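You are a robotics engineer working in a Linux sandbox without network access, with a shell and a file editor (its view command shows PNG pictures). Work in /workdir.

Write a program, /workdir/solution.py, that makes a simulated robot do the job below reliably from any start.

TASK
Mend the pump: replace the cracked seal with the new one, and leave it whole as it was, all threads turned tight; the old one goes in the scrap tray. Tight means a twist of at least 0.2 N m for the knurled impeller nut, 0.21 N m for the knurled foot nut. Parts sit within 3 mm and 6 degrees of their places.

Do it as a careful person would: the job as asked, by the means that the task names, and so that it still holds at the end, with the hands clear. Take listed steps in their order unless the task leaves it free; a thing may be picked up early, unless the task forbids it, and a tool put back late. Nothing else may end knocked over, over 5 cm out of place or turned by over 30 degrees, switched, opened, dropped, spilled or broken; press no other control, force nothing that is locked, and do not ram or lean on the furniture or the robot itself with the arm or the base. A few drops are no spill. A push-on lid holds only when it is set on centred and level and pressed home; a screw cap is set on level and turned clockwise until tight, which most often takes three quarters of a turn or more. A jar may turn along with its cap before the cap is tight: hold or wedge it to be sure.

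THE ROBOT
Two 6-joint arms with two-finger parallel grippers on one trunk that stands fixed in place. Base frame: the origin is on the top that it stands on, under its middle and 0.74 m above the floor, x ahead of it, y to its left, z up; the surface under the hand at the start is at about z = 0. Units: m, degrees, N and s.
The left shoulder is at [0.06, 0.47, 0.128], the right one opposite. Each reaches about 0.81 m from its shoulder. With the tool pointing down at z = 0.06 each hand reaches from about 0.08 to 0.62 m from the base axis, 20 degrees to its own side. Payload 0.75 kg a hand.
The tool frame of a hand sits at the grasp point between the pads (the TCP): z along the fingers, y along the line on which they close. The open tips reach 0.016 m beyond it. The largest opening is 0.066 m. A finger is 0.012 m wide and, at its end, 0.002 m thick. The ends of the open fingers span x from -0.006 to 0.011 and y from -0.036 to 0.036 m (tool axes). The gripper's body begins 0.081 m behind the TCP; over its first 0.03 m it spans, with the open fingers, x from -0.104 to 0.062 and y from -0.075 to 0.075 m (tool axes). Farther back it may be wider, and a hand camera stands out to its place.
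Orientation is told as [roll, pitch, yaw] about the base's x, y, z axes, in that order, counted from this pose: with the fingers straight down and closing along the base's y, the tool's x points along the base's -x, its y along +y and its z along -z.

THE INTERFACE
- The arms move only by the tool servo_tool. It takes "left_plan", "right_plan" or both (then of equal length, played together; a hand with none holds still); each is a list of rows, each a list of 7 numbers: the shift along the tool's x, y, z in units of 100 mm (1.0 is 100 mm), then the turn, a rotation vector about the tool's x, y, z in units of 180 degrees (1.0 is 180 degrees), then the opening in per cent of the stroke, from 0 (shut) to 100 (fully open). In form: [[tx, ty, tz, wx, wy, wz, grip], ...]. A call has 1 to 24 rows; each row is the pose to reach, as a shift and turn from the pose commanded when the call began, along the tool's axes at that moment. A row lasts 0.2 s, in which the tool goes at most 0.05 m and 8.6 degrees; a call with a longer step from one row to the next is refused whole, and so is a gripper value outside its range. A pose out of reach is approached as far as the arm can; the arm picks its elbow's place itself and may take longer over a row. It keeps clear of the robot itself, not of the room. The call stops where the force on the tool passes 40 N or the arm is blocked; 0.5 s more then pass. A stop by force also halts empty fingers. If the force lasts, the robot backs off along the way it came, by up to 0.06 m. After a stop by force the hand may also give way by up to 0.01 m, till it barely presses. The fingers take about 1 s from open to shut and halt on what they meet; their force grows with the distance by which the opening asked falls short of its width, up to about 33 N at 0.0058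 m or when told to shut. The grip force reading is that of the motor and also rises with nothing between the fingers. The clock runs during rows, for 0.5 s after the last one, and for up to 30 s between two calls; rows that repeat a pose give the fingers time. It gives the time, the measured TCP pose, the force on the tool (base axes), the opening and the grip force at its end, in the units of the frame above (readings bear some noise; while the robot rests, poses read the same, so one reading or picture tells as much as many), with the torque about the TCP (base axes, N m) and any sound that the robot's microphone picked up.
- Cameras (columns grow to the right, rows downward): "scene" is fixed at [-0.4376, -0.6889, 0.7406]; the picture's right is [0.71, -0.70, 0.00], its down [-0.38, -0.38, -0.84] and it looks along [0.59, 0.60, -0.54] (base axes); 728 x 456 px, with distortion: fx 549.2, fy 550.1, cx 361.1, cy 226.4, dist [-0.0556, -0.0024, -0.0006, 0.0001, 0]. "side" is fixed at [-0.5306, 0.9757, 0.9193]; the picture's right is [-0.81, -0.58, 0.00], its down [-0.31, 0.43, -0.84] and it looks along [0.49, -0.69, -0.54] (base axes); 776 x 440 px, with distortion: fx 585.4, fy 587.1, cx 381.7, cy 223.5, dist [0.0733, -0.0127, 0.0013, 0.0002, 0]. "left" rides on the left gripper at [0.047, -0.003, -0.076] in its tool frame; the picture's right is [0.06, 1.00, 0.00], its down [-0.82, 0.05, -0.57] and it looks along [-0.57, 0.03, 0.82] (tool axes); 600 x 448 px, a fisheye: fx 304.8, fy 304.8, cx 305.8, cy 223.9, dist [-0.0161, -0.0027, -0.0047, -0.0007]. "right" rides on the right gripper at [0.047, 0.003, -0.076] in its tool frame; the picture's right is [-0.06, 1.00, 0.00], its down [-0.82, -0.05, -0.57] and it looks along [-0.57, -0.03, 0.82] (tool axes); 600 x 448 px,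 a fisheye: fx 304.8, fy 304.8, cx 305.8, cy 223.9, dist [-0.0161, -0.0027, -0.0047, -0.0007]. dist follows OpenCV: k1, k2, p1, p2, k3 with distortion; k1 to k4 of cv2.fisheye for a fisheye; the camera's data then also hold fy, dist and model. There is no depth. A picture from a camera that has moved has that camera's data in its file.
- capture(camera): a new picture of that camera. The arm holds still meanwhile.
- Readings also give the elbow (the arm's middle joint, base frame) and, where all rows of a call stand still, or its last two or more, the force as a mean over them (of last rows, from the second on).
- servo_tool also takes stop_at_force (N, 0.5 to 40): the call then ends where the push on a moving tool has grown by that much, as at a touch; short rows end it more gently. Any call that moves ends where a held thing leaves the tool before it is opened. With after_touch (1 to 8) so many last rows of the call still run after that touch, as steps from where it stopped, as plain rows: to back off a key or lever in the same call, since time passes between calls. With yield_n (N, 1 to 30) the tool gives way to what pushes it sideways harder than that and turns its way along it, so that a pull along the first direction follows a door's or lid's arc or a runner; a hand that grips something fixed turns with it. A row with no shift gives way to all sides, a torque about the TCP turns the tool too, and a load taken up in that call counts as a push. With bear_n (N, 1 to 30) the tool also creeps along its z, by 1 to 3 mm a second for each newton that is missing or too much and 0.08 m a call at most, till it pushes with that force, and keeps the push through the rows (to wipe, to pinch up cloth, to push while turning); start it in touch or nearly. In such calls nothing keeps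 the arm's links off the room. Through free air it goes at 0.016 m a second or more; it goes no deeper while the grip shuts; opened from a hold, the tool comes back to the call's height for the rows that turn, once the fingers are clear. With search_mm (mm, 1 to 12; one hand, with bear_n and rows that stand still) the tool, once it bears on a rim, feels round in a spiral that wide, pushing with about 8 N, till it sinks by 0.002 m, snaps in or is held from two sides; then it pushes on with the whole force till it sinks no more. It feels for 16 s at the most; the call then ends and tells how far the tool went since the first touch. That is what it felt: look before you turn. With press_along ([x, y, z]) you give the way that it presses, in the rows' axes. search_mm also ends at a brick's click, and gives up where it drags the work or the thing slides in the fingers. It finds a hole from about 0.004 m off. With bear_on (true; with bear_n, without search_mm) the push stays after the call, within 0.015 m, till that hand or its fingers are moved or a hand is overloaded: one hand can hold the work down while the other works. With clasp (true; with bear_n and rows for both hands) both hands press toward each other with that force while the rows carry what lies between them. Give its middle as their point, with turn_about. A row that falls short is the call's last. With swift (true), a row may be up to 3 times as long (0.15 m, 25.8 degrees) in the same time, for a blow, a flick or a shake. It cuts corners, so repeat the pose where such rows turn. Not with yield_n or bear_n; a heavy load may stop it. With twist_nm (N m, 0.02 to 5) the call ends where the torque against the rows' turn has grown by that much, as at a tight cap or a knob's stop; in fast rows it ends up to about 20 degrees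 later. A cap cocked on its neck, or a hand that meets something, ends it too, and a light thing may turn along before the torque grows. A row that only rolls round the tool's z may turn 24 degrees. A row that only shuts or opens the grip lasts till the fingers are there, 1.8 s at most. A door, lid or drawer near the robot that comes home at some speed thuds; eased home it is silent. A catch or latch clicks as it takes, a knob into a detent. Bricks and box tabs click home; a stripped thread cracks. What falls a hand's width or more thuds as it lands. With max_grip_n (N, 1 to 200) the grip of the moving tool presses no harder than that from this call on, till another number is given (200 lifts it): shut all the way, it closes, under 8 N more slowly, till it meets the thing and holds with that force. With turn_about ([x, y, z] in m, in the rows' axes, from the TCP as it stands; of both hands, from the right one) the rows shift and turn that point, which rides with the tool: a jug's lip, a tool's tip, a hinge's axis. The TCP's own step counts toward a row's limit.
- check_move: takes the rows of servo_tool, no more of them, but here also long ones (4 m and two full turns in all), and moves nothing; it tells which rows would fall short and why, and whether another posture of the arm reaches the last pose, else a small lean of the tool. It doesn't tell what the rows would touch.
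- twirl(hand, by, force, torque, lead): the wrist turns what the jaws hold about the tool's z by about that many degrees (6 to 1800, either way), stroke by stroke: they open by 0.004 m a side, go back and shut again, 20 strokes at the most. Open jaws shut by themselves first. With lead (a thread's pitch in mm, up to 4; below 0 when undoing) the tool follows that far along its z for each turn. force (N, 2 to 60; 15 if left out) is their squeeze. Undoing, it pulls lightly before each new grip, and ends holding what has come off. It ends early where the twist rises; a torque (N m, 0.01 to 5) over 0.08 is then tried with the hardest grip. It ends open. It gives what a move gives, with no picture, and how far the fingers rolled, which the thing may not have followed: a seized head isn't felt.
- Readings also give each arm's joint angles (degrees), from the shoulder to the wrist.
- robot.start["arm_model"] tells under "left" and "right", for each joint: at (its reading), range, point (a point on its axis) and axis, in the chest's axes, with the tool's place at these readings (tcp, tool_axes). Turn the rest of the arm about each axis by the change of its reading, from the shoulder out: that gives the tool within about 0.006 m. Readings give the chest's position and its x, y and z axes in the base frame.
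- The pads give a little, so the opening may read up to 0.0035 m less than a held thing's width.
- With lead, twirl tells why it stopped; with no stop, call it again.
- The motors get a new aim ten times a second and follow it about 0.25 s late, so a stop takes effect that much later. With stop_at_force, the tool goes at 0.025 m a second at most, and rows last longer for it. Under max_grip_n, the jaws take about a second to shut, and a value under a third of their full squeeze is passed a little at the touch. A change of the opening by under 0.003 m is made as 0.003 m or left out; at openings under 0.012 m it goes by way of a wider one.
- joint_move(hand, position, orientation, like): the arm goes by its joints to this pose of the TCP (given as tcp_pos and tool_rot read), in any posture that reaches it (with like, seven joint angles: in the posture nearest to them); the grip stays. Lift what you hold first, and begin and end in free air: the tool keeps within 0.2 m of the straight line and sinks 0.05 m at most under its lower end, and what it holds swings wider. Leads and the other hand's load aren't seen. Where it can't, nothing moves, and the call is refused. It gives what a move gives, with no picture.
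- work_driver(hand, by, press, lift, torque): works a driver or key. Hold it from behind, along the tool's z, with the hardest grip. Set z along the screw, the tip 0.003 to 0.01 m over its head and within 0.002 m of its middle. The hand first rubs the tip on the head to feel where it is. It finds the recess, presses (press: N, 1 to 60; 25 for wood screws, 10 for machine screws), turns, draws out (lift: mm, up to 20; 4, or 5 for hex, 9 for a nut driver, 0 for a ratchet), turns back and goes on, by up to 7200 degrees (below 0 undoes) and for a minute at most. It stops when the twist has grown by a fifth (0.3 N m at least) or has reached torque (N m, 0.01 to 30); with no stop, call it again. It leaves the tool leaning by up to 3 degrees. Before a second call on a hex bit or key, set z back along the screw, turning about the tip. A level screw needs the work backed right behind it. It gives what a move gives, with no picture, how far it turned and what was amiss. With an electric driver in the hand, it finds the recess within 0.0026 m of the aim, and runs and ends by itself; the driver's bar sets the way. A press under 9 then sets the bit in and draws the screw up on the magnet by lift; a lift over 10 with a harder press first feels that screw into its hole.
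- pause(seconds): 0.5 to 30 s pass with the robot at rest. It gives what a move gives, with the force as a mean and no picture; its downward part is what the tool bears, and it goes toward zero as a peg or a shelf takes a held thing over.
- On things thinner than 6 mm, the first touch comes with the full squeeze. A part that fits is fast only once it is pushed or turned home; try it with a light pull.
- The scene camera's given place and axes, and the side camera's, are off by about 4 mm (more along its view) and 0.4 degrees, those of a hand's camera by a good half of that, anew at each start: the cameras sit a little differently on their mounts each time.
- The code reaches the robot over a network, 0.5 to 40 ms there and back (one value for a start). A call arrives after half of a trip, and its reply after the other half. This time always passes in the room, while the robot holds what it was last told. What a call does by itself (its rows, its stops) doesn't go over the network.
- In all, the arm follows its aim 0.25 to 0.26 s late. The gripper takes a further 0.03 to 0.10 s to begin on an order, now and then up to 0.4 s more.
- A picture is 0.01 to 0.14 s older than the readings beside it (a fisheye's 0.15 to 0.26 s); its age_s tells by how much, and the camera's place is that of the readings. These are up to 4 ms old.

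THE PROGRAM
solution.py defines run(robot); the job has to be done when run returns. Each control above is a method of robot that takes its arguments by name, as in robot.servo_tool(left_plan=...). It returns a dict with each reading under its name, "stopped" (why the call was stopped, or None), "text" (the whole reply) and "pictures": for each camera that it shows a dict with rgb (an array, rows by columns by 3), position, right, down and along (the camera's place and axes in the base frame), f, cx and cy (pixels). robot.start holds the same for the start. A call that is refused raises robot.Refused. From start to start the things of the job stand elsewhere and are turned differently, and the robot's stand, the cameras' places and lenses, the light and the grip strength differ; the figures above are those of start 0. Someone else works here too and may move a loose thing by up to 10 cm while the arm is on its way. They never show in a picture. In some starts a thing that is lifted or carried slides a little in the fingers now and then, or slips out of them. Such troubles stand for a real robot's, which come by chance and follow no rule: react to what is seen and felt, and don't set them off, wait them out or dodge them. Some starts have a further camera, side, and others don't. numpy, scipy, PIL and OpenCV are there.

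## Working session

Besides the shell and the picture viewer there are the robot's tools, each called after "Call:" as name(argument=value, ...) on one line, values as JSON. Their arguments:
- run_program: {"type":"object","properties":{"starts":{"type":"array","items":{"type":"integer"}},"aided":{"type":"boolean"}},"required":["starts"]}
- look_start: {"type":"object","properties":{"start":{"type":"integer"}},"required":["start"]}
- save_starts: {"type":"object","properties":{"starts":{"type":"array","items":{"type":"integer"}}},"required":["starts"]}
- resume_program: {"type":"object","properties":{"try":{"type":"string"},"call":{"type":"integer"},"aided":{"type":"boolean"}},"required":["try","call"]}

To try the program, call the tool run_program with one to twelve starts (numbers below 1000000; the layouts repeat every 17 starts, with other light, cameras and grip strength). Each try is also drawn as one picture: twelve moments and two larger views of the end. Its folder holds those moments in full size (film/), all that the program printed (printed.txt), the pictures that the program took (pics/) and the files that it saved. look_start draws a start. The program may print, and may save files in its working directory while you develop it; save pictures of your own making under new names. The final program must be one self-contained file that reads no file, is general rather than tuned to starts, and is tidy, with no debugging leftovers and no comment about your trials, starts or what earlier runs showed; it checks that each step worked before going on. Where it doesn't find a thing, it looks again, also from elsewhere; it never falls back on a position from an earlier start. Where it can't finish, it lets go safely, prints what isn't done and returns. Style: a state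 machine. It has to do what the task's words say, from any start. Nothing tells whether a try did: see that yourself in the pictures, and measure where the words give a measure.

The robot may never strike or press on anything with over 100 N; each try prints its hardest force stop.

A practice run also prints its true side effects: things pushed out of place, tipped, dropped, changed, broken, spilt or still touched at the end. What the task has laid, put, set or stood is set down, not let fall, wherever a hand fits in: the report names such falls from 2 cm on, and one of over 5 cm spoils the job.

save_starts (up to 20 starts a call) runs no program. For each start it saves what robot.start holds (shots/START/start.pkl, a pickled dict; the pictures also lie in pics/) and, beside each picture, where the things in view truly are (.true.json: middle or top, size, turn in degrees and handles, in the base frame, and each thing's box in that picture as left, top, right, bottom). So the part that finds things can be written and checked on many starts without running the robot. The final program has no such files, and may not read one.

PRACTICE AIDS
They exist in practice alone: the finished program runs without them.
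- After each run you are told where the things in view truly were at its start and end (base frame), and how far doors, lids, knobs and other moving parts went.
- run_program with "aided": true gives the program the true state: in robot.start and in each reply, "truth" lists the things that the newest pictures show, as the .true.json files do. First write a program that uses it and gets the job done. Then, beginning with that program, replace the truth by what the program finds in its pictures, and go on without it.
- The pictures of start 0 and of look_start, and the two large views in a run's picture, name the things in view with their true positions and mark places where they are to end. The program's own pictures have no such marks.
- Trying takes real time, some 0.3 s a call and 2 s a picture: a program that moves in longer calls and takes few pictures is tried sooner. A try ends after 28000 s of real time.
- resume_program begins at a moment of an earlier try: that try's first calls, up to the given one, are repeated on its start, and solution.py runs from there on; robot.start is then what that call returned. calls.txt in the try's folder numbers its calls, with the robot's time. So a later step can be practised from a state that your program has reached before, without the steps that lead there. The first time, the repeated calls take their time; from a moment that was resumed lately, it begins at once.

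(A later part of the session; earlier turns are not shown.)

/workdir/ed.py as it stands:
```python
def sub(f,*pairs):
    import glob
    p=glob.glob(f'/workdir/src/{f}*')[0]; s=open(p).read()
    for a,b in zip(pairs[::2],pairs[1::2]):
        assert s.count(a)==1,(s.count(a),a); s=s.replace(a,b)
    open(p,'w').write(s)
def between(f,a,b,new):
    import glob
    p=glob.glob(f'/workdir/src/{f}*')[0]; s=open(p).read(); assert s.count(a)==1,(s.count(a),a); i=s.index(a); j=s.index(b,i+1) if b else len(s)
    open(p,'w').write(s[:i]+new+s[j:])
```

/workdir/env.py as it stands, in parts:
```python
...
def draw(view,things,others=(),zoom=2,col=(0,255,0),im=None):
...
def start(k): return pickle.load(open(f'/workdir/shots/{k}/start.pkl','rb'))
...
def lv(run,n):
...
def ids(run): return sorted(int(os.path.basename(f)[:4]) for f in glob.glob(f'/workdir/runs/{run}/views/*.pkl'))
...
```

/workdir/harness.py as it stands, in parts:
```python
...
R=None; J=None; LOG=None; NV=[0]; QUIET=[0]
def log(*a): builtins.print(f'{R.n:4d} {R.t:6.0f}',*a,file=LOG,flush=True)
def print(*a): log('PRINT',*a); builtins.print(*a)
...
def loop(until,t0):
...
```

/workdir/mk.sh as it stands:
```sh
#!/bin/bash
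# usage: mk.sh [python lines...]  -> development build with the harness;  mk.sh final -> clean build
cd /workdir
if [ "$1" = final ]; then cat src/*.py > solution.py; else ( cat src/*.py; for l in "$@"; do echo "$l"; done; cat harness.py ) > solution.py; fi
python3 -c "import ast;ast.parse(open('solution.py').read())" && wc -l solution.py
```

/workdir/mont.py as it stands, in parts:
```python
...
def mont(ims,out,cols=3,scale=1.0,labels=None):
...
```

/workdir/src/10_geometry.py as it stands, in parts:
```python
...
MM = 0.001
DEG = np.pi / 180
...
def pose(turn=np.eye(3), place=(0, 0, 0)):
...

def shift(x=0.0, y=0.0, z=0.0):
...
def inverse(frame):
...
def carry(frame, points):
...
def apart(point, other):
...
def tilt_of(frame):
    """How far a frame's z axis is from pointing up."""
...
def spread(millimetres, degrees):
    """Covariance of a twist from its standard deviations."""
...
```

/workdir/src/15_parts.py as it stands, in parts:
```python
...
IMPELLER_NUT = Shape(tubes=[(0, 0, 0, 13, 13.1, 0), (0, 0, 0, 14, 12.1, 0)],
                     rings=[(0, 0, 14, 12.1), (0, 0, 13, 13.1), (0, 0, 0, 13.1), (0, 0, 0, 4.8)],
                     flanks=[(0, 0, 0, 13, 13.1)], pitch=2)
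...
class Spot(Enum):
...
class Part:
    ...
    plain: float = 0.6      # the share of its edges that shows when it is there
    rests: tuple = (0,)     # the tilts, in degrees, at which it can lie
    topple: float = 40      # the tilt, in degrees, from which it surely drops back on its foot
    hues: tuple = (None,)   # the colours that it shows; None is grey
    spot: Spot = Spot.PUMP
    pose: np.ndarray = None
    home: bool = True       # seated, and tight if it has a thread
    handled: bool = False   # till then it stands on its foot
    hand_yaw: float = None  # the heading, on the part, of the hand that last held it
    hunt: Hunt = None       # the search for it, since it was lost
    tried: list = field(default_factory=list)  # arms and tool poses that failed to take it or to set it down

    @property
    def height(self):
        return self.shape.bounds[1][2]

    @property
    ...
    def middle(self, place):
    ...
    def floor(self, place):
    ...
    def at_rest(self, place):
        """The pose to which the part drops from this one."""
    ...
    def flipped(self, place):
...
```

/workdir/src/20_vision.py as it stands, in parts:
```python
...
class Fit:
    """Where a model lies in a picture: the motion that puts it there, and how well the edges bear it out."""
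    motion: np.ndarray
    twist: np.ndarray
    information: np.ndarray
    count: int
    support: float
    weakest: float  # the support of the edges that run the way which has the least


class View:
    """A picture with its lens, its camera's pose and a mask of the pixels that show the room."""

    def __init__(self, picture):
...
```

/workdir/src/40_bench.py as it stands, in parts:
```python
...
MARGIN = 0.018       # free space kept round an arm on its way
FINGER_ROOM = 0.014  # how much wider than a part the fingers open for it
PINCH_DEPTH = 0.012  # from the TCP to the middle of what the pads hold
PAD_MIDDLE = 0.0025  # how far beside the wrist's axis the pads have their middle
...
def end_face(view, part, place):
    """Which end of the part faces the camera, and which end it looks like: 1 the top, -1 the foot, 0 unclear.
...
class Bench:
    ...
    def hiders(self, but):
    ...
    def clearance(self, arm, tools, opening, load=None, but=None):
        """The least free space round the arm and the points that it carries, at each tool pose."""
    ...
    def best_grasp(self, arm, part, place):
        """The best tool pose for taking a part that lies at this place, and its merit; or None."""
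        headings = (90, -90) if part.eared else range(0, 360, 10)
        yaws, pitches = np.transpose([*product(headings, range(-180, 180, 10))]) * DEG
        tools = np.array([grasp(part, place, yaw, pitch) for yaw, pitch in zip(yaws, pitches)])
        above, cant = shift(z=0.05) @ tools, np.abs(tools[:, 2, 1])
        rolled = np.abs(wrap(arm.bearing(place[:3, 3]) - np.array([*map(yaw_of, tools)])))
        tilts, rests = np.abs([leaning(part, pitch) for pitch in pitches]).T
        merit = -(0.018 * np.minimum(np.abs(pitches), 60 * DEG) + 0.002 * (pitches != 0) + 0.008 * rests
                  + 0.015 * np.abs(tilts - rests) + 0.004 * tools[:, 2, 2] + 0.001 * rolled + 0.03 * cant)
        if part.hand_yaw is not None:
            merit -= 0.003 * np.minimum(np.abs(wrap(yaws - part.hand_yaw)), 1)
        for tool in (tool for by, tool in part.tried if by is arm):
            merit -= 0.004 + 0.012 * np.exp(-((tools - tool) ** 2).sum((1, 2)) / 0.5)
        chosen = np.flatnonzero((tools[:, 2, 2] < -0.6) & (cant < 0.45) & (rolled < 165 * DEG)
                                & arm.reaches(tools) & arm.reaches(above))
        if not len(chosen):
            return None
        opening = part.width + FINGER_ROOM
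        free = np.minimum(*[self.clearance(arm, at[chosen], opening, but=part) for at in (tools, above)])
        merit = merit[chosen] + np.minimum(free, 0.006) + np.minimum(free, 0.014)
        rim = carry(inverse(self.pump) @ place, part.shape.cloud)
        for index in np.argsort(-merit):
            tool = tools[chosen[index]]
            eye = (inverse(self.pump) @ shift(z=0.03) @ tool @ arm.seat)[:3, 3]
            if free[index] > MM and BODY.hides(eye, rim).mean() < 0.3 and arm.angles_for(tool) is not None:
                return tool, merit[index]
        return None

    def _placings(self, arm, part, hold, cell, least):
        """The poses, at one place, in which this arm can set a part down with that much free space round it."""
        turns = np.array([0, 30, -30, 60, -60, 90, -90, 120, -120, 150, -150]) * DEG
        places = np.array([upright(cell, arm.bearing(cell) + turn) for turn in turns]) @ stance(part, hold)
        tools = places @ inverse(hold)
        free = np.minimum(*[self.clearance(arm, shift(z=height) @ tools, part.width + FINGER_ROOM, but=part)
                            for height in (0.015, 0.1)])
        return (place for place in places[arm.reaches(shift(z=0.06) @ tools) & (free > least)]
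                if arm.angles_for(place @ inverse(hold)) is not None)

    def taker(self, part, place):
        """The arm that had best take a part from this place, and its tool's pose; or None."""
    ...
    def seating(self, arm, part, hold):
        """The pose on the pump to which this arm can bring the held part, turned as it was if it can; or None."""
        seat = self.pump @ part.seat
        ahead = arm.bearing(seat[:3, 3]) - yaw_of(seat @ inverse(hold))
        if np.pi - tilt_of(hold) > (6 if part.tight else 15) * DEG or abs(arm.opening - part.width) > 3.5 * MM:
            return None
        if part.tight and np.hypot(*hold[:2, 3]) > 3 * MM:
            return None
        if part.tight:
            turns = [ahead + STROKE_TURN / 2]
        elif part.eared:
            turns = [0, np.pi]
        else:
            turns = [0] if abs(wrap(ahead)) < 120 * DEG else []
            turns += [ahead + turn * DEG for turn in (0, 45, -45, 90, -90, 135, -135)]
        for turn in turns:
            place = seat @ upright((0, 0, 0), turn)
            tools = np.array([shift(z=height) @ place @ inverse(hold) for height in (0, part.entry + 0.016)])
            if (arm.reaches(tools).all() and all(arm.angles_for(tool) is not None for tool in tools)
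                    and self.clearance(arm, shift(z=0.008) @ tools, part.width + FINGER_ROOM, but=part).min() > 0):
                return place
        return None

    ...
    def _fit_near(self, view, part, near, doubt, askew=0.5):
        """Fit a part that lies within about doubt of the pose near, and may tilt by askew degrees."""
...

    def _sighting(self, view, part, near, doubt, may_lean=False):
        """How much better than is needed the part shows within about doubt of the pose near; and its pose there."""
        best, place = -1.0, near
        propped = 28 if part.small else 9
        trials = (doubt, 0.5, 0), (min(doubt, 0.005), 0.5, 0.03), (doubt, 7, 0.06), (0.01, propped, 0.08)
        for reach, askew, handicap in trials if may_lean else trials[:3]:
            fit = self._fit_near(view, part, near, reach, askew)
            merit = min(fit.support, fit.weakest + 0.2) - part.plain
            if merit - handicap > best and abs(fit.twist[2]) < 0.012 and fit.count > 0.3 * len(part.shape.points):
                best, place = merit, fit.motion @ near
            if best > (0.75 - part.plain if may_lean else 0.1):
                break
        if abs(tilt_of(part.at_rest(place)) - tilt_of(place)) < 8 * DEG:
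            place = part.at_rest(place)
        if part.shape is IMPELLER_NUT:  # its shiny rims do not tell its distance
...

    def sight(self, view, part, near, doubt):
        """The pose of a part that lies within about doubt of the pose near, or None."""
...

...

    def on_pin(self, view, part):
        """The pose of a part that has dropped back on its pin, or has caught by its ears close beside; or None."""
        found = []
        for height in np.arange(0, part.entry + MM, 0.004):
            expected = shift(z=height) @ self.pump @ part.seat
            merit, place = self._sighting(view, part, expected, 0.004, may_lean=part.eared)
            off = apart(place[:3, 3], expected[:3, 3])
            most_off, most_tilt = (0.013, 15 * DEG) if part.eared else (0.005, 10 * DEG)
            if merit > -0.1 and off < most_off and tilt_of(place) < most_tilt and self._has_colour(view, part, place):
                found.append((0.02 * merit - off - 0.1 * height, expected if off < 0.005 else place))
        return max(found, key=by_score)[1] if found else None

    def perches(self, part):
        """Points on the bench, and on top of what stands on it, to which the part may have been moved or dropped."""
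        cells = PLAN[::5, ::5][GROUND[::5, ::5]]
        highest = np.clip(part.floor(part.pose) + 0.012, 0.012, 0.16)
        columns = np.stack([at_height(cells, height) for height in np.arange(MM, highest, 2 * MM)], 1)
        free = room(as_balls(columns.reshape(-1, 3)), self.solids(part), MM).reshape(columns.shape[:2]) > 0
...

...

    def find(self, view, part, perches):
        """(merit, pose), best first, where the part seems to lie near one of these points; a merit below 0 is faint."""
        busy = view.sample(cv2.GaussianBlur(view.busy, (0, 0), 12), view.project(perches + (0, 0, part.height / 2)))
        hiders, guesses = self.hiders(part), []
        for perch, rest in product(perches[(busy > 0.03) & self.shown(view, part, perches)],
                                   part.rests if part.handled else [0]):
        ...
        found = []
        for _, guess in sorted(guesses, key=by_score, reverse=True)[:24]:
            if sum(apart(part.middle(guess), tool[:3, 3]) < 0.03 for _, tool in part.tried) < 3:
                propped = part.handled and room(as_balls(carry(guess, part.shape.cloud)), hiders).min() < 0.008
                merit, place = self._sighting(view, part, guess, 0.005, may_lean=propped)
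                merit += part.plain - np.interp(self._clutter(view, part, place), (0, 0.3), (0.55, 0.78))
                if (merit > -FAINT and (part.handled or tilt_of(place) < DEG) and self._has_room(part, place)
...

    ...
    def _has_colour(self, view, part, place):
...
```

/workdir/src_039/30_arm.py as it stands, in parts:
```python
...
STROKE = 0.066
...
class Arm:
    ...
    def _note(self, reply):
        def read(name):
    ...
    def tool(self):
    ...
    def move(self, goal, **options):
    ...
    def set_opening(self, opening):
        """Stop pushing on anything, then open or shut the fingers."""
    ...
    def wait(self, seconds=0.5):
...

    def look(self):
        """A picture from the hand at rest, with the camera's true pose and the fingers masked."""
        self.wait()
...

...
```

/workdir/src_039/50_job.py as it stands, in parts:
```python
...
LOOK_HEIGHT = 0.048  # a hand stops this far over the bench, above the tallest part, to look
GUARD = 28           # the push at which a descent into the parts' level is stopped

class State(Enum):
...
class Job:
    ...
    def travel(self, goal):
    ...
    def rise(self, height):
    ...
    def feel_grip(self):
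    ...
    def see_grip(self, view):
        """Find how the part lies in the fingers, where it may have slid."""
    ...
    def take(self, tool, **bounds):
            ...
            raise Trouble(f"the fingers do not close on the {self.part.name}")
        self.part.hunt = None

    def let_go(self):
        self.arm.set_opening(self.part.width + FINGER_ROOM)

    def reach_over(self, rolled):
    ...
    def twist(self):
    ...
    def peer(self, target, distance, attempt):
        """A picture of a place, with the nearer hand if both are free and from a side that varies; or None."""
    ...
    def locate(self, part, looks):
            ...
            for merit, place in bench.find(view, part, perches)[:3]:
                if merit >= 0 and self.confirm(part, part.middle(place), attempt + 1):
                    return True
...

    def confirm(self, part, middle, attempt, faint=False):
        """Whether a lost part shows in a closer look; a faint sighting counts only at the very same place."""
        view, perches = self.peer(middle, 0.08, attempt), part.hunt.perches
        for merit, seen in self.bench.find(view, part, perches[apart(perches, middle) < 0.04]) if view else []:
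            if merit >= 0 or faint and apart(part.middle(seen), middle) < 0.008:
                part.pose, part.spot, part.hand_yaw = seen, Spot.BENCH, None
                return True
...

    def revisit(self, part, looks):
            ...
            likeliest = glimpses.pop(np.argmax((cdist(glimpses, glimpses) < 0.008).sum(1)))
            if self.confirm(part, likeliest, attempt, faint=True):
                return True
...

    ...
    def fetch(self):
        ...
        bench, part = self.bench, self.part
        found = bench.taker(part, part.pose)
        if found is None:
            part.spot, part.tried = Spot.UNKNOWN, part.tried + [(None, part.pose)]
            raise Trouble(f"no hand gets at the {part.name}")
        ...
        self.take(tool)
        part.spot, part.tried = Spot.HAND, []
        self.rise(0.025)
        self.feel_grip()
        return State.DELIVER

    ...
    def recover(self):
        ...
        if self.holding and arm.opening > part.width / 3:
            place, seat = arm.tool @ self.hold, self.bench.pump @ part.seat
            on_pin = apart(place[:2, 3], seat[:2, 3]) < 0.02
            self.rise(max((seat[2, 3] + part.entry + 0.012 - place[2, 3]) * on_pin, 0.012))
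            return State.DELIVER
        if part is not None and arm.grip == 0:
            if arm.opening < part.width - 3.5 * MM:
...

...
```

```bash
cd /workdir && cp -r src src_040 && cat > e1.py <<'E'
exec(open('ed.py').read())
between('40','    def _sighting(self','    def sight(self','''    def _fit_propped(self, view, part, near):
        """Fit a large part that may be propped at any angle, by ever smaller jumps from the best pose so far."""
        jumps = np.random.default_rng(0).normal(size=(30, 20, 6)) * (0, 0, 0.01, 12 * DEG, 12 * DEG, 25 * DEG)
        best = self._fit_near(view, part, near, 0.01)
        for size, guesses in zip(np.linspace(1, 0.3, len(jumps)), jumps):
            place = best.motion @ near
            frame = shift(*part.middle(place))
            fit = view.fit([(part.shape, place)], frame, spread([12, 12, 8], [12, 12, 25]), self.hiders(part),
                           size * guesses, int(0.03 * size * view.focal[0] / apart(frame[:3, 3], view.eye)))
            if fit.quality > best.quality and fit.count > 0.5 * len(part.shape.points):
                best = replace(fit, motion=fit.motion @ best.motion)
            if best.quality > 0.82:
                break
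        return best

    def _sighting(self, view, part, near, doubt, may_lean=False):
        """How much better than is needed the part shows within about doubt of the pose near; and its pose there."""
        best, place = -1.0, near
        trials = (doubt, 0.5, 0), (min(doubt, 0.005), 0.5, 0.03), (doubt, 7, 0.06), (0.01, 28, 0.08)
        for reach, askew, handicap in trials if may_lean else trials[:3]:
            fit = (self._fit_near(view, part, near, reach, askew) if part.small or askew < 20
                   else self._fit_propped(view, part, near))
            merit = fit.quality - part.plain
            if merit - handicap > best and abs(fit.twist[2]) < 0.012 and fit.count > 0.3 * len(part.shape.points):
                best, place = merit, fit.motion @ near
            if best > (0.75 - part.plain if may_lean else 0.1):
                break
        if abs(tilt_of(part.at_rest(place)) - tilt_of(place)) < 8 * DEG and (part.small or part.floor(place) < 0.09):
            place = part.at_rest(place)
        if part.shape is IMPELLER_NUT:  # its shiny rims do not tell its distance
            ray = part.middle(place) - view.eye
            place = shift(*ray * (part.floor(near) - part.floor(place)) / ray[2]) @ place
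        end, look = end_face(view, part, place)
        if part is self.old_seal and look > 0:
            return -1.0, place
        return best, part.flipped(place) if 180 in part.rests and end != look else place

''')
between('40','    def on_pin(self','    def perches(self','''    def on_pin(self, view, part):
        """The pose of a part that has dropped back on its pin, or None."""
        found = []
        for height in np.arange(0, part.entry + MM, 0.004):
            expected = shift(z=height) @ self.pump @ part.seat
            merit, place = self._sighting(view, part, expected, 0.004)
            off = apart(place[:3, 3], expected[:3, 3])
            if merit > -0.1 and off < 0.005 and tilt_of(place) < 10 * DEG and self._has_colour(view, part, place):
                found.append((0.02 * merit - off - 0.1 * height, expected))
        return max(found, key=by_score)[1] if found else None

    def on_top(self, view, part):
        """The pose of a large part that has come down askew on the pump, or None."""
        merit, place = self._sighting(view, part, shift(z=0.6 * part.entry) @ self.pump @ part.seat, 0.01, True)
        return place if merit > 0.1 and self._has_colour(view, part, place) else None

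''')
sub('20','''    weakest: float  # the support of the edges that run the way which has the least
''','''    weakest: float  # the support of the edges that run the way which has the least

    @property
    def quality(self):
        return min(self.support, self.weakest + 0.2)
''')
E
python3 e1.py; grep -n "over_pin" -A8 src/50_job.py | head -30; grep -E "==" runs/040_start13[0-8]/log.txt | grep -E "PARK (strainer|suction plate|impeller \[)" | head -30
```

```text
199:            over_pin = apart(part.pose[:2, 3], seat[:2, 3]) < 0.05 and part.floor(part.pose) > seat[2, 3] - 0.02
200:            for attempt in range(3 * over_pin):
201-                view = self.peer(part.middle(seat), 0.08, attempt)
202-                seen = view and bench.on_pin(view, part)
203-                if seen is not None:
204-                    part.pose, part.spot = seen, Spot.PUMP
205-                    return True
206-        perches, chance = part.hunt.perches, part.hunt.chance
207-        nearness = np.exp(-cdist(perches, perches, "sqeuclidean") / 0.04 ** 2)
208-        for attempt in range(looks):
runs/040_start130/log.txt: 229    360 == PARK strainer [580s]
runs/040_start130/log.txt: 308    455 == PARK suction plate [714s]
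runs/040_start130/log.txt: 406    595 == PARK impeller [892s]
runs/040_start131/log.txt: 256    413 == PARK strainer [604s]
runs/040_start131/log.txt: 339    508 == PARK suction plate [721s]
runs/040_start131/log.txt: 434    661 == PARK impeller [905s]
runs/040_start132/log.txt: 203    330 == PARK strainer [558s]
runs/040_start132/log.txt: 286    424 == PARK suction plate [699s]
runs/040_start133/log.txt: 240    373 == PARK strainer [557s]
runs/040_start133/log.txt: 317    463 == PARK suction plate [680s]
runs/040_start133/log.txt: 400    590 == PARK impeller [834s]
runs/040_start134/log.txt: 256    419 == PARK strainer [668s]
runs/040_start134/log.txt: 330    504 == PARK suction plate [784s]
runs/040_start134/log.txt: 418    650 == PARK impeller [978s]
runs/040_start135/log.txt: 237    366 == PARK strainer [555s]
runs/040_start135/log.txt: 323    473 == PARK suction plate [695s]
runs/040_start135/log.txt: 413    610 == PARK impeller [866s]
runs/040_start136/log.txt: 210    337 == PARK strainer [528s]
runs/040_start136/log.txt: 292    436 == PARK suction plate [662s]
runs/040_start136/log.txt: 380    572 == PARK impeller [819s]
runs/040_start137/log.txt: 215    335 == PARK strainer [529s]
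runs/040_start137/log.txt: 298    428 == PARK suction plate [654s]
runs/040_start137/log.txt: 392    571 == PARK impeller [827s]
runs/040_start138/log.txt: 243    384 == PARK strainer [586s]
runs/040_start138/log.txt: 328    483 == PARK suction plate [721s]
runs/040_start138/log.txt: 420    621 == PARK impeller [893s]
```

```bash
cd /workdir && cat > e1.py <<'E'
exec(open('ed.py').read())
sub('40','''        if abs(tilt_of(part.at_rest(place)) - tilt_of(place)) < 8 * DEG and (part.small or part.floor(place) < 0.09):
            place = part.at_rest(place)
''','''        if abs(tilt_of(part.at_rest(place)) - tilt_of(place)) < min(8 * DEG, 3 * MM / part.radius):
            place = part.at_rest(place)
''',
'''FINGER_ROOM = 0.014  # how much wider than a part the fingers open for it
''','',
'''        headings = (90, -90) if part.eared else range(0, 360, 10)
        yaws, pitches = np.transpose([*product(headings, range(-180, 180, 10))]) * DEG
''','''        angles = range(-180, 180, 5 if part.cramped else 10)
        yaws, pitches = np.transpose([*product((90, -90) if part.eared else angles, angles)]) * DEG
''',
'''        opening = part.width + FINGER_ROOM
        free = np.minimum(*[self.clearance(arm, at[chosen], opening, but=part) for at in (tools, above)])
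''','''        free = np.minimum(*[self.clearance(arm, at[chosen], part.opening, but=part) for at in (tools, above)])
''',
'''shift(z=height) @ tools, part.width + FINGER_ROOM, but=part)''','''shift(z=height) @ tools, part.opening, but=part)''',
'''shift(z=0.008) @ tools, part.width + FINGER_ROOM, but=part)''','''shift(z=0.008) @ tools, part.opening, but=part)''',
'''    def find(self, view, part, perches):
        """(merit, pose), best first, where the part seems to lie near one of these points; a merit below 0 is faint."""
''','''    def find(self, view, part, perches, hints=()):
        """Where the part seems to lie, near one of these points or hinted poses.

        It gives (merit, pose), best first; a merit below 0 is a faint sighting.
        """
''',
'''        hiders, guesses = self.hiders(part), []
''','''        hiders, guesses = self.hiders(part), [(1.0, hint) for hint in hints]
''',
'''        for _, guess in sorted(guesses, key=by_score, reverse=True)[:24]:
''','''        for rank, (_, guess) in enumerate(sorted(guesses, key=by_score, reverse=True)[:24]):
''',
'''                merit, place = self._sighting(view, part, guess, 0.005, may_lean=propped)
''','''                merit, place = self._sighting(view, part, guess, 0.005, may_lean=propped and (part.small or rank < 5))
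''')
sub('15','''    hand_yaw: float = None  #''','''    cramped: bool = False   # whether it lies where a hand barely gets at it
    hand_yaw: float = None  #''',
'''    @property
    def solid(self):''','''    @property
    def opening(self):
        """How wide the fingers open for it."""
        return self.width + (0.007 if self.cramped else 0.014)

    @property
    def solid(self):''')
sub('50','''        self.arm.set_opening(self.part.width + FINGER_ROOM)
''','''        self.arm.set_opening(self.part.opening)
''',
'''        self.part.hunt = None
''','''        self.part.hunt, self.part.cramped = None, False
''',
'''            for attempt in range(3 * over_pin):
                view = self.peer(part.middle(seat), 0.08, attempt)
                seen = view and bench.on_pin(view, part)
                if seen is not None:
                    part.pose, part.spot = seen, Spot.PUMP
                    return True
''','''            for view in filter(None, (self.peer(part.middle(seat), 0.08, attempt) for attempt in range(3 * over_pin))):
                for finder, spot in ((bench.on_pin, Spot.PUMP), (bench.on_top, Spot.BENCH))[:2 - part.small]:
                    if (seen := finder(view, part)) is not None:
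                        part.pose, part.spot = seen, spot
                        return True
''',
'''self.confirm(part, part.middle(place), attempt + 1):''','''self.confirm(part, part.middle(place), attempt + 1, [place]):''',
'''    def confirm(self, part, middle, attempt, faint=False):
        """Whether a lost part shows in a closer look; a faint sighting counts only at the very same place."""
        view, perches = self.peer(middle, 0.08, attempt), part.hunt.perches
        for merit, seen in self.bench.find(view, part, perches[apart(perches, middle) < 0.04]) if view else []:
            if merit >= 0 or faint and apart(part.middle(seen), middle) < 0.008:
''','''    def confirm(self, part, middle, attempt, hints=()):
        """Whether a lost part shows in a closer look; with no hint, showing faintly at the very same place will do."""
        view, perches = self.peer(middle, 0.08, attempt), part.hunt.perches
        for merit, seen in self.bench.find(view, part, perches[apart(perches, middle) < 0.04], hints) if view else []:
            if merit >= 0 or not hints and apart(part.middle(seen), middle) < 0.008:
''',
'''self.confirm(part, likeliest, attempt, faint=True)''','''self.confirm(part, likeliest, attempt)''',
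'''        found = bench.taker(part, part.pose)
        if found is None:
''','''        for part.cramped in (False, True):
            if found := bench.taker(part, part.pose):
                break
        else:
''',
'''        part.spot, part.tried = Spot.HAND, []
        self.rise(0.025)
        self.feel_grip()
''','''        part.spot, part.tried = Spot.HAND, []
        self.lift_clear()
        self.feel_grip()
''',
'''            place, seat = arm.tool @ self.hold, self.bench.pump @ part.seat
            on_pin = apart(place[:2, 3], seat[:2, 3]) < 0.02
            self.rise(max((seat[2, 3] + part.entry + 0.012 - place[2, 3]) * on_pin, 0.012))
            return State.DELIVER
''','''            self.lift_clear()
            return State.DELIVER
''',
'''    def look(self):
''','''    def lift_clear(self):
        """Raise the held part a little, and above the pins if it is on the pump."""
        place = self.arm.tool @ self.hold
        on_pump = apart(place[:3, 3], carry(self.bench.pump, (0, 0, 0.135))) < 0.075
        self.rise(max((OVER_PINS - self.part.floor(place)) * on_pump, 0.025))

    def look(self):
''',
'''GUARD = 28 ''','''OVER_PINS = 0.168    # a height that is clear of the studs and the shaft
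GUARD = 28 ''')
E
python3 e1.py; grep -n "FINGER_ROOM" src/*.py *.py | head; python3 lint.py; cat > x6.py <<'E'
# practice only: let the held part fall over the pump again and again, to exercise the recovery
import random
rng=random.Random(int(abs(R.start['left_tcp_pos'][0])*1e7)+globals().get('SEED',0))
def _truth(part):
    for t in R.capture(camera=J.arm.side).get('truth') or []:
        if part.name.split()[-1] in t['name'] and ('nut' in t['name'])==('nut' in part.name): log('  TRUTH',t['name'],t.get('centre'),t.get('size'),t.get('yaw'))
P=J.part; t0=time.time(); ok=0
for trial in range(globals().get('N',6)):
    a=J.arm; seat=J.bench.seating(a,P,J.hold)
    if seat is None:
        log('regrasp'); J.state=State.PARK; loop(lambda J:J.state is State.CHOOSE,t0); J.part=P; J.state=State.FETCH
        loop(lambda J:J.state is State.DELIVER,t0); a=J.arm; seat=J.bench.seating(a,P,J.hold)
        if seat is None: break
    h=P.entry+.01+rng.choice([0,0,.015,.04])
    if trial: J.travel(shift(z=P.entry+.016)@seat@inverse(J.hold)); v=J.look(); J.see_grip(v)
    a.move(shift(z=h)@seat@inverse(J.hold))
    way=rng.uniform(0,2*np.pi); step=rng.uniform(.002,.022); d=a.tool[:3,:3].T@np.array([np.cos(way),np.sin(way),0]); g=100*(P.width+.012)/STROKE
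    a._note(R.servo_tool(**{f'{a.side}_plan':[[*map(float,d*step*10*k),0,0,0,g] for k in (1,2)]}))
    a._note(R.servo_tool(**{f'{a.side}_plan':[[0,0,0,0,0,0,g]]*2})); a.grip=0; a.opening=0.0
    a.aim,a.heading=a.angles+a.lag,np.zeros(6); a.wait(2); a.opening=0.0
    log('SLIP',P.name,f'h {h/MM:.0f} step {step/MM:.0f} way {way/DEG:.0f}'); _truth(P)
    P.pose,P.spot=a.tool@J.hold,Spot.UNKNOWN; J.let_go(); J.rise(.03); J.state=State.CHOOSE; J.visits.clear(); J.bumps=0; P.tried=[]
    loop(lambda J:J.state in(State.DELIVER,State.GIVE_UP),t0)
    if J.state is not State.DELIVER or J.part is not P: log('FAILED'); break
    ok+=1
print('DROPS recovered',ok)
E
./mk.sh "RESUME=('040_start132',286)" "EXP='x6.py'" "N=8"
```

```text
e1.py:7:'''FINGER_ROOM = 0.014  # how much wider than a part the fingers open for it
e1.py:14:'''        opening = part.width + FINGER_ROOM
e1.py:18:'''shift(z=height) @ tools, part.width + FINGER_ROOM, but=part)''','''shift(z=height) @ tools, part.opening, but=part)''',
e1.py:19:'''shift(z=0.008) @ tools, part.width + FINGER_ROOM, but=part)''','''shift(z=0.008) @ tools, part.opening, but=part)''',
e1.py:47:sub('50','''        self.arm.set_opening(self.part.width + FINGER_ROOM)
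e2.py:54:FINGER_ROOM = 0.014  # how much wider than a part the fingers open for it
e2.py:156:        opening = part.width + FINGER_ROOM
e2.py:172:        free = np.minimum(*[self.clearance(arm, shift(z=height) @ tools, part.width + FINGER_ROOM, but=part)
solution.py:956:FINGER_ROOM = 0.014  # how much wider than a part the fingers open for it
solution.py:1156:        opening = part.width + FINGER_ROOM
2130 solution.py
```

Call:
resume_program(try="runs/040_start132", call=286, aided=true)

```text
start 132: the program ran to its end; ended at 679 s after 233 calls; force stops 0; side effects: rp plate is still touched; picture: runs/041_start132/film.png
truly, at the start (base frame, m): new seal middle [0.156, -0.009, 0.007], turned -29.0 degrees; suction plate middle [0.145, 0.1, 0.134], turned -90.0 degrees; strainer basket middle [0.145, 0.1, 0.15], turned -90.0 degrees; stud spacer middle [0.145, 0.166, 0.137], turned -90.0 degrees; stud spacer middle [0.145, 0.034, 0.137], turned -90.0 degrees; knurled foot nut middle [0.145, 0.166, 0.161], turned -90.0 degrees; knurled foot nut middle [0.145, 0.034, 0.161], turned -90.0 degrees; scrap tray top [0.22, -0.16, 0.008], turned -90.0 degrees; drainage pump leaflet middle [0.512, 0.357, 0.133], turned -92.0 degrees; scrap tray middle [0.22, -0.16, 0.022], turned -90.0 degrees
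truly, at the end (base frame, m): new seal middle [0.156, -0.009, 0.007], turned -29.0 degrees; open impeller middle [0.145, 0.1, 0.122], turned -90.0 degrees; suction plate middle [0.145, 0.102, 0.176], turned -90.0 degrees; strainer basket middle [0.298, 0.176, 0.02], turned 100.0 degrees; stud spacer middle [0.348, 0.086, 0.007], turned -70.0 degrees; stud spacer middle [0.298, 0.065, 0.007], turned -73.0 degrees; knurled foot nut middle [0.017, 0.168, 0.013], turned 69.0 degrees; knurled foot nut middle [0.087, 0.249, 0.013], turned 62.0 degrees; knurled impeller nut middle [0.145, 0.1, 0.141], turned -90.0 degrees; scrap tray top [0.22, -0.16, 0.008], turned -90.0 degrees; scrap tray middle [0.22, -0.16, 0.022], turned -90.0 degrees
UNDONE 8 troubles 0 t 450 real 30
UNDONE 8 troubles 0 t 478 real 67
UNDONE 8 troubles 0 t 501 real 98
UNDONE 8 troubles 0 t 527 real 130
fetch: stopped in row 3 (left hand): the held thing left the tool; the commanded pose is now the measured one
fetch: stopped in row 3 (left hand): the held thing left the tool; the commanded pose is now the measured one
UNDONE 8 troubles 2 t 604 real 222
UNDONE 8 troubles 0 t 629 real 252
UNDONE 8 troubles 0 t 656 real 290
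UNDONE 8 troubles 0 t 679 real 328
DROPS recovered 8
```

```bash
cd /workdir && grep -E "==|SLIP|TRUTH|PRINT|!!|CRASH|find|shut" runs/041_start132/log.txt | cut -c1-150; grep -c . runs/041_start132/log.txt; ./mk.sh "RESUME=('040_start133',546)"
```

```text
 290    429 SLIP suction plate h 44 step 11 way 278
 291    429   TRUTH suction plate [0.145, 0.1, 0.134] [0.154, 0.104, 0.02] -90.0
 293    433 == SEARCH suction plate [11s]
 297    436 == LIFT_OFF suction plate [17s]
 308    449     shut w 45.0 z 147.9 grip 32.5 [-0.1  2.3 -0.1]
 309    450 PRINT UNDONE 8 troubles 0 t 450 real 30
 316    457 SLIP suction plate h 59 step 13 way 171
 317    457   TRUTH suction plate [0.145, 0.102, 0.151] [0.154, 0.104, 0.02] -90.0
 319    461 == SEARCH suction plate [43s]
 323    464 == FETCH suction plate [50s]
 333    476     shut w 45.0 z 166.5 grip 33.5 [-1.6  3.4  0.2]
 334    478 PRINT UNDONE 8 troubles 0 t 478 real 67
 341    485 SLIP suction plate h 44 step 17 way 130
 342    485   TRUTH suction plate [0.145, 0.1, 0.134] [0.154, 0.104, 0.02] -90.0
 344    488 == SEARCH suction plate [82s]
 348    492 == LIFT_OFF suction plate [87s]
 355    500     shut w 45.0 z 148.7 grip 32.9 [-1.1  2.6 -0.2]
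 356    501 PRINT UNDONE 8 troubles 0 t 501 real 98
 363    508 SLIP suction plate h 44 step 10 way 120
 364    508   TRUTH suction plate [0.145, 0.099, 0.134] [0.154, 0.104, 0.02] -90.0
 366    511 == SEARCH suction plate [111s]
 370    514 == LIFT_OFF suction plate [115s]
 381    526     shut w 45.0 z 151.2 grip 32.3 [ 2.3 -7.8  2.7]
 382    527 PRINT UNDONE 8 troubles 0 t 527 real 130
 389    534 SLIP suction plate h 84 step 12 way 302
 390    534   TRUTH suction plate [0.154, 0.103, 0.152] [0.154, 0.104, 0.02] -84.0
 392    538 == SEARCH suction plate [143s]
 396    541 == FETCH suction plate [150s]
 406    554     shut w 45.0 z 167.5 grip 32.4 [-0.8  0.4 -0.5]
 407    556    !! servo_tool stopped in row 3 (left hand): the held thing left the tool; the commanded pose is now the measured one
 407    556 PRINT fetch: stopped in row 3 (left hand): the held thing left the tool; the commanded pose is now the measured one
 407    556 == RECOVER suction plate [168s]
 410    560 == SEARCH suction plate [171s]
 414    564 == FETCH suction plate [176s]
 428    580     shut w 45.0 z 166.5 grip 32.7 [ 0.  -6.   3.6]
 429    582    !! servo_tool stopped in row 3 (left hand): the held thing left the tool; the commanded pose is now the measured one
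 429    582 PRINT fetch: stopped in row 3 (left hand): the held thing left the tool; the commanded pose is now the measured one
 429    582 == RECOVER suction plate [194s]
 432    586 == SEARCH suction plate [197s]
 436    590 == FETCH suction plate [204s]
 446    603     shut w 45.0 z 166.0 grip 33.2 [ 0.9 -0.9  0.6]
 447    604 PRINT UNDONE 8 troubles 2 t 604 real 222
 454    612 SLIP suction plate h 59 step 2 way 28
 455    612   TRUTH suction plate [0.145, 0.099, 0.134] [0.154, 0.104, 0.02] -90.0
 457    616 == SEARCH suction plate [237s]
 461    619 == LIFT_OFF suction plate [241s]
 469    628     shut w 45.4 z 148.7 grip 33.5 [ 0.4 -2.1  0.2]
 470    629 PRINT UNDONE 8 troubles 0 t 629 real 252
 475    633    !! servo_tool heard: thud
 477    636 SLIP suction plate h 84 step 10 way 121
 478    636   TRUTH suction plate [0.146, 0.1, 0.134] [0.154, 0.104, 0.02] -90.0
 480    640 == SEARCH suction plate [266s]
 484    643 == LIFT_OFF suction plate [271s]
 495    655     shut w 45.0 z 151.3 grip 33.1 [-0.4  0.  -0.6]
 496    656 PRINT UNDONE 8 troubles 0 t 656 real 290
 503    663 SLIP suction plate h 84 step 5 way 335
 504    663   TRUTH suction plate [0.145, 0.101, 0.134] [0.154, 0.104, 0.02] -90.0
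 506    665 == SEARCH suction plate [307s]
 510    669 == LIFT_OFF suction plate [314s]
 518    678     shut w 45.0 z 149.2 grip 33.0 [ 0.2  4.2 -0.1]
 519    679 PRINT UNDONE 8 troubles 0 t 679 real 328
 519    679 PRINT DROPS recovered 8
411
2128 solution.py
```

```bash
cd /workdir && sed -n '/^ 396/,/^ 447/p' runs/041_start132/log.txt | grep -v "^ 396.*fit\|^ 414.*fit\|^ 436.*fit" | cut -c1-150; python3 -c "
exec(open('env.py').read())
print(ids('041_start132'))
ims=[]
for n in ids('041_start132'):
    if 396<n<447:
        v,j=lv('041_start132',n); print(n,np.round(j.part.pose[:3,3]/MM),np.round(j.part.pose[:3,2],2),[t['centre'] for t in v.truth or [] if 'plate' in t['name']]); ims.append(draw(v,[j.part.solid],zoom=1))
mont(ims,'v/a.png',3,.8,list(range(len(ims))))
"
```

```text
 396    541   look left [143. 118. 214.] rolled -0 tilt 0
 396    541 == FETCH suction plate [150s]
 400    548   look left [162. 106. 211.] rolled 23 tilt 20
 400    548     fit ['PLATE'] sup 0.94/0.93 n 282 0.1 0.1 0.6 0.1 0.2 -0.1
 403    550   look left [161. 106. 193.] rolled 25 tilt 21
 403    550     fit ['PLATE'] sup 0.93/0.91 n 266 -0.3 -0.3 -0.1 -0.0 -0.1 0.1
 405    553     settle 0.1 -0.4 0.4 -0.1 0.1 -0.0
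 406    554     shut w 45.0 z 167.5 grip 32.4 [-0.8  0.4 -0.5]
 407    556    !! servo_tool stopped in row 3 (left hand): the held thing left the tool; the commanded pose is now the measured one
 407    556 PRINT fetch: stopped in row 3 (left hand): the held thing left the tool; the commanded pose is now the measured one
 407    556 == RECOVER suction plate [168s]
 410    560     push 0.3 -0.4 -1.3 0.2 0.0 0.3 z 242.4 F [ 0.6  0.4 -5.3]
 410    560 == SEARCH suction plate [171s]
 414    564   look left [144. 117. 214.] rolled 0 tilt 0
 414    564 == FETCH suction plate [176s]
 418    570   look left [139. 108. 215.] rolled 6 tilt 18
 418    570     fit ['PLATE'] sup 0.91/0.89 n 281 0.0 0.1 -0.1 -0.0 0.0 -0.0
 421    573   look left [137. 106. 189.] rolled 4 tilt 19
 421    573     fit ['PLATE'] sup 0.94/0.92 n 262 -0.2 -0.2 -0.2 -0.0 0.0 -0.1
 427    579     settle 0.6 -0.5 -0.4 0.2 0.1 0.2
 428    580     shut w 45.0 z 166.5 grip 32.7 [ 0.  -6.   3.6]
 429    582    !! servo_tool stopped in row 3 (left hand): the held thing left the tool; the commanded pose is now the measured one
 429    582 PRINT fetch: stopped in row 3 (left hand): the held thing left the tool; the commanded pose is now the measured one
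 429    582 == RECOVER suction plate [194s]
 432    586     push -0.3 -0.3 -1.6 0.3 0.1 0.0 z 240.4 F [ 0.6  0.6 -5.4]
 432    586 == SEARCH suction plate [197s]
 436    590   look left [144. 117. 212.] rolled -0 tilt 0
 436    590 == FETCH suction plate [204s]
 440    596   look left [140. 107. 214.] rolled 7 tilt 17
 440    596     fit ['PLATE'] sup 0.94/0.92 n 282 0.1 -0.3 -0.2 -0.0 -0.1 -0.0
 443    599   look left [141. 107. 188.] rolled 6 tilt 17
 443    599     fit ['PLATE'] sup 0.92/0.91 n 263 -0.2 0.1 -0.2 -0.0 0.1 0.0
 445    601     settle 0.5 0.1 -0.8 0.1 -0.1 0.3
 446    603     shut w 45.0 z 166.0 grip 33.2 [ 0.9 -0.9  0.6]
 447    604     push -0.7 1.8 0.5 -0.1 0.2 0.2 z 211.2 F [ 1.3 -1.7 -9. ]
[297, 302, 312, 323, 327, 330, 337, 348, 353, 359, 370, 375, 385, 396, 400, 403, 414, 418, 421, 436, 440, 443, 450, 461, 466, 473, 484, 489, 499, 510, 515]
400 [154. 104. 142.] [0.28 0.2  0.94] [[0.154, 0.103, 0.152]]
403 [154. 104. 142.] [0.29 0.19 0.94] [[0.154, 0.103, 0.152]]
414 [154. 105. 189.] [0.28 0.2  0.94] [[0.139, 0.103, 0.151]]
418 [144. 104. 142.] [-0.22  0.23  0.95] [[0.139, 0.103, 0.151]]
421 [144. 104. 142.] [-0.22  0.23  0.95] [[0.139, 0.103, 0.151]]
436 [145. 103. 187.] [-0.22  0.23  0.95] [[0.141, 0.103, 0.152]]
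440 [145. 104. 142.] [-0.19  0.23  0.96] [[0.141, 0.103, 0.152]]
443 [145. 103. 142.] [-0.19  0.23  0.96] [[0.141, 0.103, 0.152]]
```

Call:
resume_program(try="runs/040_start133", call=546, aided=true)

```text
start 133: the program ran to its end; ended at 832 s after 43 calls; force stops 0; side effects: none; picture: runs/042_start133/film.png
truly, at the start (base frame, m): new seal middle [0.048, 0.132, 0.007], turned -8.0 degrees; suction plate middle [0.145, 0.1, 0.134], turned -90.0 degrees; strainer basket middle [0.145, 0.1, 0.15], turned -90.0 degrees; stud spacer middle [0.145, 0.166, 0.137], turned -90.0 degrees; knurled foot nut middle [0.145, 0.166, 0.161], turned -90.0 degrees; knurled foot nut middle [0.145, 0.034, 0.161], turned -90.0 degrees; scrap tray top [0.22, -0.16, 0.008], turned -90.0 degrees; drainage pump leaflet middle [0.408, 0.295, 0.133], turned -96.0 degrees; scrap tray middle [0.22, -0.16, 0.022], turned -90.0 degrees
truly, at the end (base frame, m): new seal middle [0.033, 0.064, 0.007], turned -1.0 degrees; open impeller middle [0.246, 0.379, 0.012], turned -40.0 degrees; suction plate middle [0.064, 0.27, 0.01], turned -27.0 degrees; strainer basket middle [0.214, 0.271, 0.02], turned -51.0 degrees; stud spacer middle [0.275, 0.47, 0.007], turned 40.0 degrees; stud spacer middle [0.254, 0.17, 0.007], turned 22.0 degrees; knurled foot nut middle [-0.015, 0.19, 0.013], turned 154.0 degrees; knurled foot nut middle [0.316, 0.03, 0.013], turned 177.0 degrees; knurled impeller nut middle [0.244, 0.53, 0.007], turned -88.0 degrees; cracked seal middle [0.223, -0.158, 0.015], turned 39.0 degrees; scrap tray top [0.22, -0.16, 0.008], turned -90.0 degrees; scrap tray middle [0.22, -0.16, 0.022], turned -90.0 degrees; drainage pump leaflet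 middle [0.408, 0.295, 0.133], turned -96.0 degrees
fetch: the left arm falls short of its goal
recover: the left arm falls short of its goal
recover: the left arm falls short of its goal
recover: the left arm falls short of its goal
recover: the left arm falls short of its goal
recover: the left arm falls short of its goal
recover: the left arm falls short of its goal
recover: the left arm falls short of its goal
recover: the left arm falls short of its goal
recover: the left arm falls short of its goal
recover: the left arm falls short of its goal
recover: the left arm falls short of its goal
recover: the left arm falls short of its goal
withdraw: the left arm falls short of its goal
UNDONE 9 troubles 13 t 832 real 88
```

```bash
cd /workdir && cut -c1-260 runs/042_start133/log.txt | head -60; tail -50 runs/042_start133/calls.txt | head -30 | cut -c1-250
```

```text
 546      0 == FETCH new seal [0s]
 553    800   look left [37. 69. 71.] rolled -89 tilt 40
 553    800     fit ['SEAL'] sup 0.75/0.72 n 114 -0.7 0.3 -0.3 0.1 0.0 -0.0
 556    803   look left [36. 70. 42.] rolled -100 tilt 40
 556    803     fit ['SEAL'] sup 0.74/0.71 n 114 0.2 0.2 -0.1 0.1 0.1 0.0
 562    809     settle -0.3 0.0 -1.2 -0.3 0.6 -0.1
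 563    810    !! servo_tool left hand out of reach, approached as far as the arm can: row 1 (row 1: the arm would meet the robot's body; short by 0.004 m and 1.0 degrees)
 563    810 PRINT fetch: the left arm falls short of its goal
 563    810 == RECOVER new seal [46s]
 566    812    !! servo_tool left hand out of reach, approached as far as the arm can: row 1 (row 1: the arm would meet the robot's body; short by 0.027 m and 1.0 degrees)
 566    812 PRINT recover: the left arm falls short of its goal
 566    812 == RECOVER new seal [51s]
 568    814    !! servo_tool left hand out of reach, approached as far as the arm can: row 1 (row 1: the arm would meet the robot's body; short by 0.037 m and 1.0 degrees)
 568    814 PRINT recover: the left arm falls short of its goal
 568    814 == RECOVER new seal [54s]
 570    816    !! servo_tool left hand out of reach, approached as far as the arm can: row 1 (row 1: the arm would meet the robot's body; short by 0.035 m and 1.0 degrees)
 570    816 PRINT recover: the left arm falls short of its goal
 570    816 == RECOVER new seal [58s]
 572    818    !! servo_tool left hand out of reach, approached as far as the arm can: row 1 (row 1: the arm would meet the robot's body; short by 0.036 m and 1.0 degrees)
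 572    818 PRINT recover: the left arm falls short of its goal
 572    818 == RECOVER new seal [61s]
 574    819    !! servo_tool left hand out of reach, approached as far as the arm can: row 1 (row 1: the arm would meet the robot's body; short by 0.037 m and 1.0 degrees)
 574    819 PRINT recover: the left arm falls short of its goal
 574    819 == RECOVER new seal [65s]
 576    821    !! servo_tool left hand out of reach, approached as far as the arm can: row 1 (row 1: the arm would meet the robot's body; short by 0.037 m and 1.0 degrees)
 576    821 PRINT recover: the left arm falls short of its goal
 576    821 == RECOVER new seal [68s]
 578    823    !! servo_tool left hand out of reach, approached as far as the arm can: row 1 (row 1: the arm would meet the robot's body; short by 0.036 m and 1.0 degrees)
 578    823 PRINT recover: the left arm falls short of its goal
 578    823 == RECOVER new seal [71s]
 580    825    !! servo_tool left hand out of reach, approached as far as the arm can: row 1 (row 1: the arm would meet the robot's body; short by 0.035 m and 1.0 degrees)
 580    825 PRINT recover: the left arm falls short of its goal
 580    825 == RECOVER new seal [74s]
 582    826    !! servo_tool left hand out of reach, approached as far as the arm can: row 1 (row 1: the arm would meet the robot's body; short by 0.035 m and 1.0 degrees)
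 582    826 PRINT recover: the left arm falls short of its goal
 582    826 == RECOVER new seal [77s]
 584    828    !! servo_tool left hand out of reach, approached as far as the arm can: row 1 (row 1: the arm would meet the robot's body; short by 0.037 m and 1.0 degrees)
 584    828 PRINT recover: the left arm falls short of its goal
 584    828 == RECOVER new seal [80s]
 586    830    !! servo_tool left hand out of reach, approached as far as the arm can: row 1 (row 1: the arm would meet the robot's body; short by 0.036 m and 1.0 degrees)
 586    830 PRINT recover: the left arm falls short of its goal
 586    830 == RECOVER new seal [83s]
 588    832    !! servo_tool left hand out of reach, approached as far as the arm can: row 1 (row 1: the arm would meet the robot's body; short by 0.038 m and 1.0 degrees)
 588    832 PRINT recover: the left arm falls short of its goal
 588    832 == RECOVER new seal [86s]
 588    832 == GIVE_UP new seal [86s]
 588    832 == WITHDRAW new seal [86s]
 589    832    !! servo_tool left hand out of reach, approached as far as the arm can: row 1 (row 1: the arm would meet the robot's body; short by 0.031 m and 2.0 degrees)
 589    832 PRINT withdraw: the left arm falls short of its goal
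 589    832 PRINT UNDONE 9 troubles 13 t 832 real 88
540 776.9 s servo_tool
541 777.6 s servo_tool
542 778.7 s servo_tool
543 784.2 s servo_tool
544 786.8 s servo_tool
545 787.8 s pause
546 787.8 s capture
547 790.7 s servo_tool
548 791.8 s servo_tool
549 797.2 s servo_tool
550 797.9 s servo_tool
551 799.2 s servo_tool
552 800.2 s pause
553 800.2 s capture
554 802.0 s servo_tool
555 803.0 s pause
556 803.0 s capture
557 804.3 s servo_tool
558 805.2 s servo_tool
559 806.1 s servo_tool
560 807.1 s servo_tool
561 808.0 s servo_tool
562 808.9 s servo_tool
563 809.6 s servo_tool
564 810.6 s pause
565 811.8 s servo_tool
566 812.5 s servo_tool
567 813.5 s pause
568 814.2 s servo_tool
569 815.2 s pause
```

View /workdir/runs/042_start133/film.png

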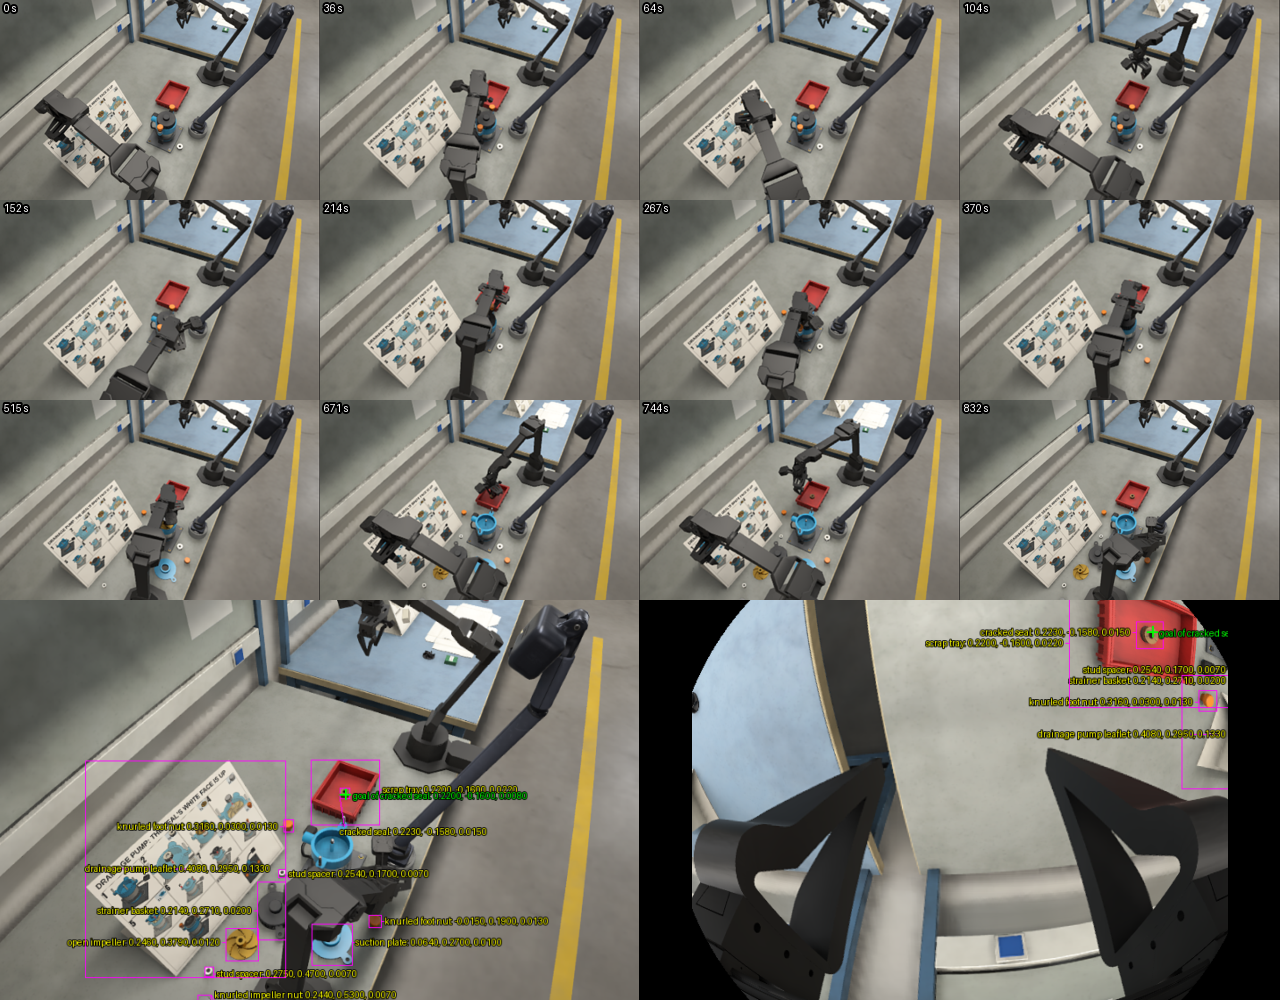

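```bash
cd /workdir && cat > solution.py <<'E'
import numpy as np
from scipy.spatial.transform import Rotation
def run(robot):
    s=robot.start; print({k:v for k,v in s.items() if k.startswith('left')})
    T=Rotation.from_euler('xyz',s['left_tool_rot'],degrees=True).as_matrix()@np.diag([-1.,1,-1])
    def chk(name,d,g):
        r=robot.check_move(left_plan=[[*map(float,T.T@np.array(d)*10*k),0,0,0,g] for k in (.1,.3,1)])
        print(name,g,r['text'][:330].replace('\n',' | '))
    for g in (54,0):
        chk('still',(0,0,0),g)
        chk('up',(0,0,.03),g)
        chk('back',-T[:,2]*.03,g)
        p=np.array(s['left_tcp_pos']); p[2]=0; p/=np.linalg.norm(p)
        chk('radial',p*.03,g)
        chk('radial+up',p*.02+(0,0,.02),g)
        chk('inward',-p*.03,g)
E
```

```text
(no output)
```

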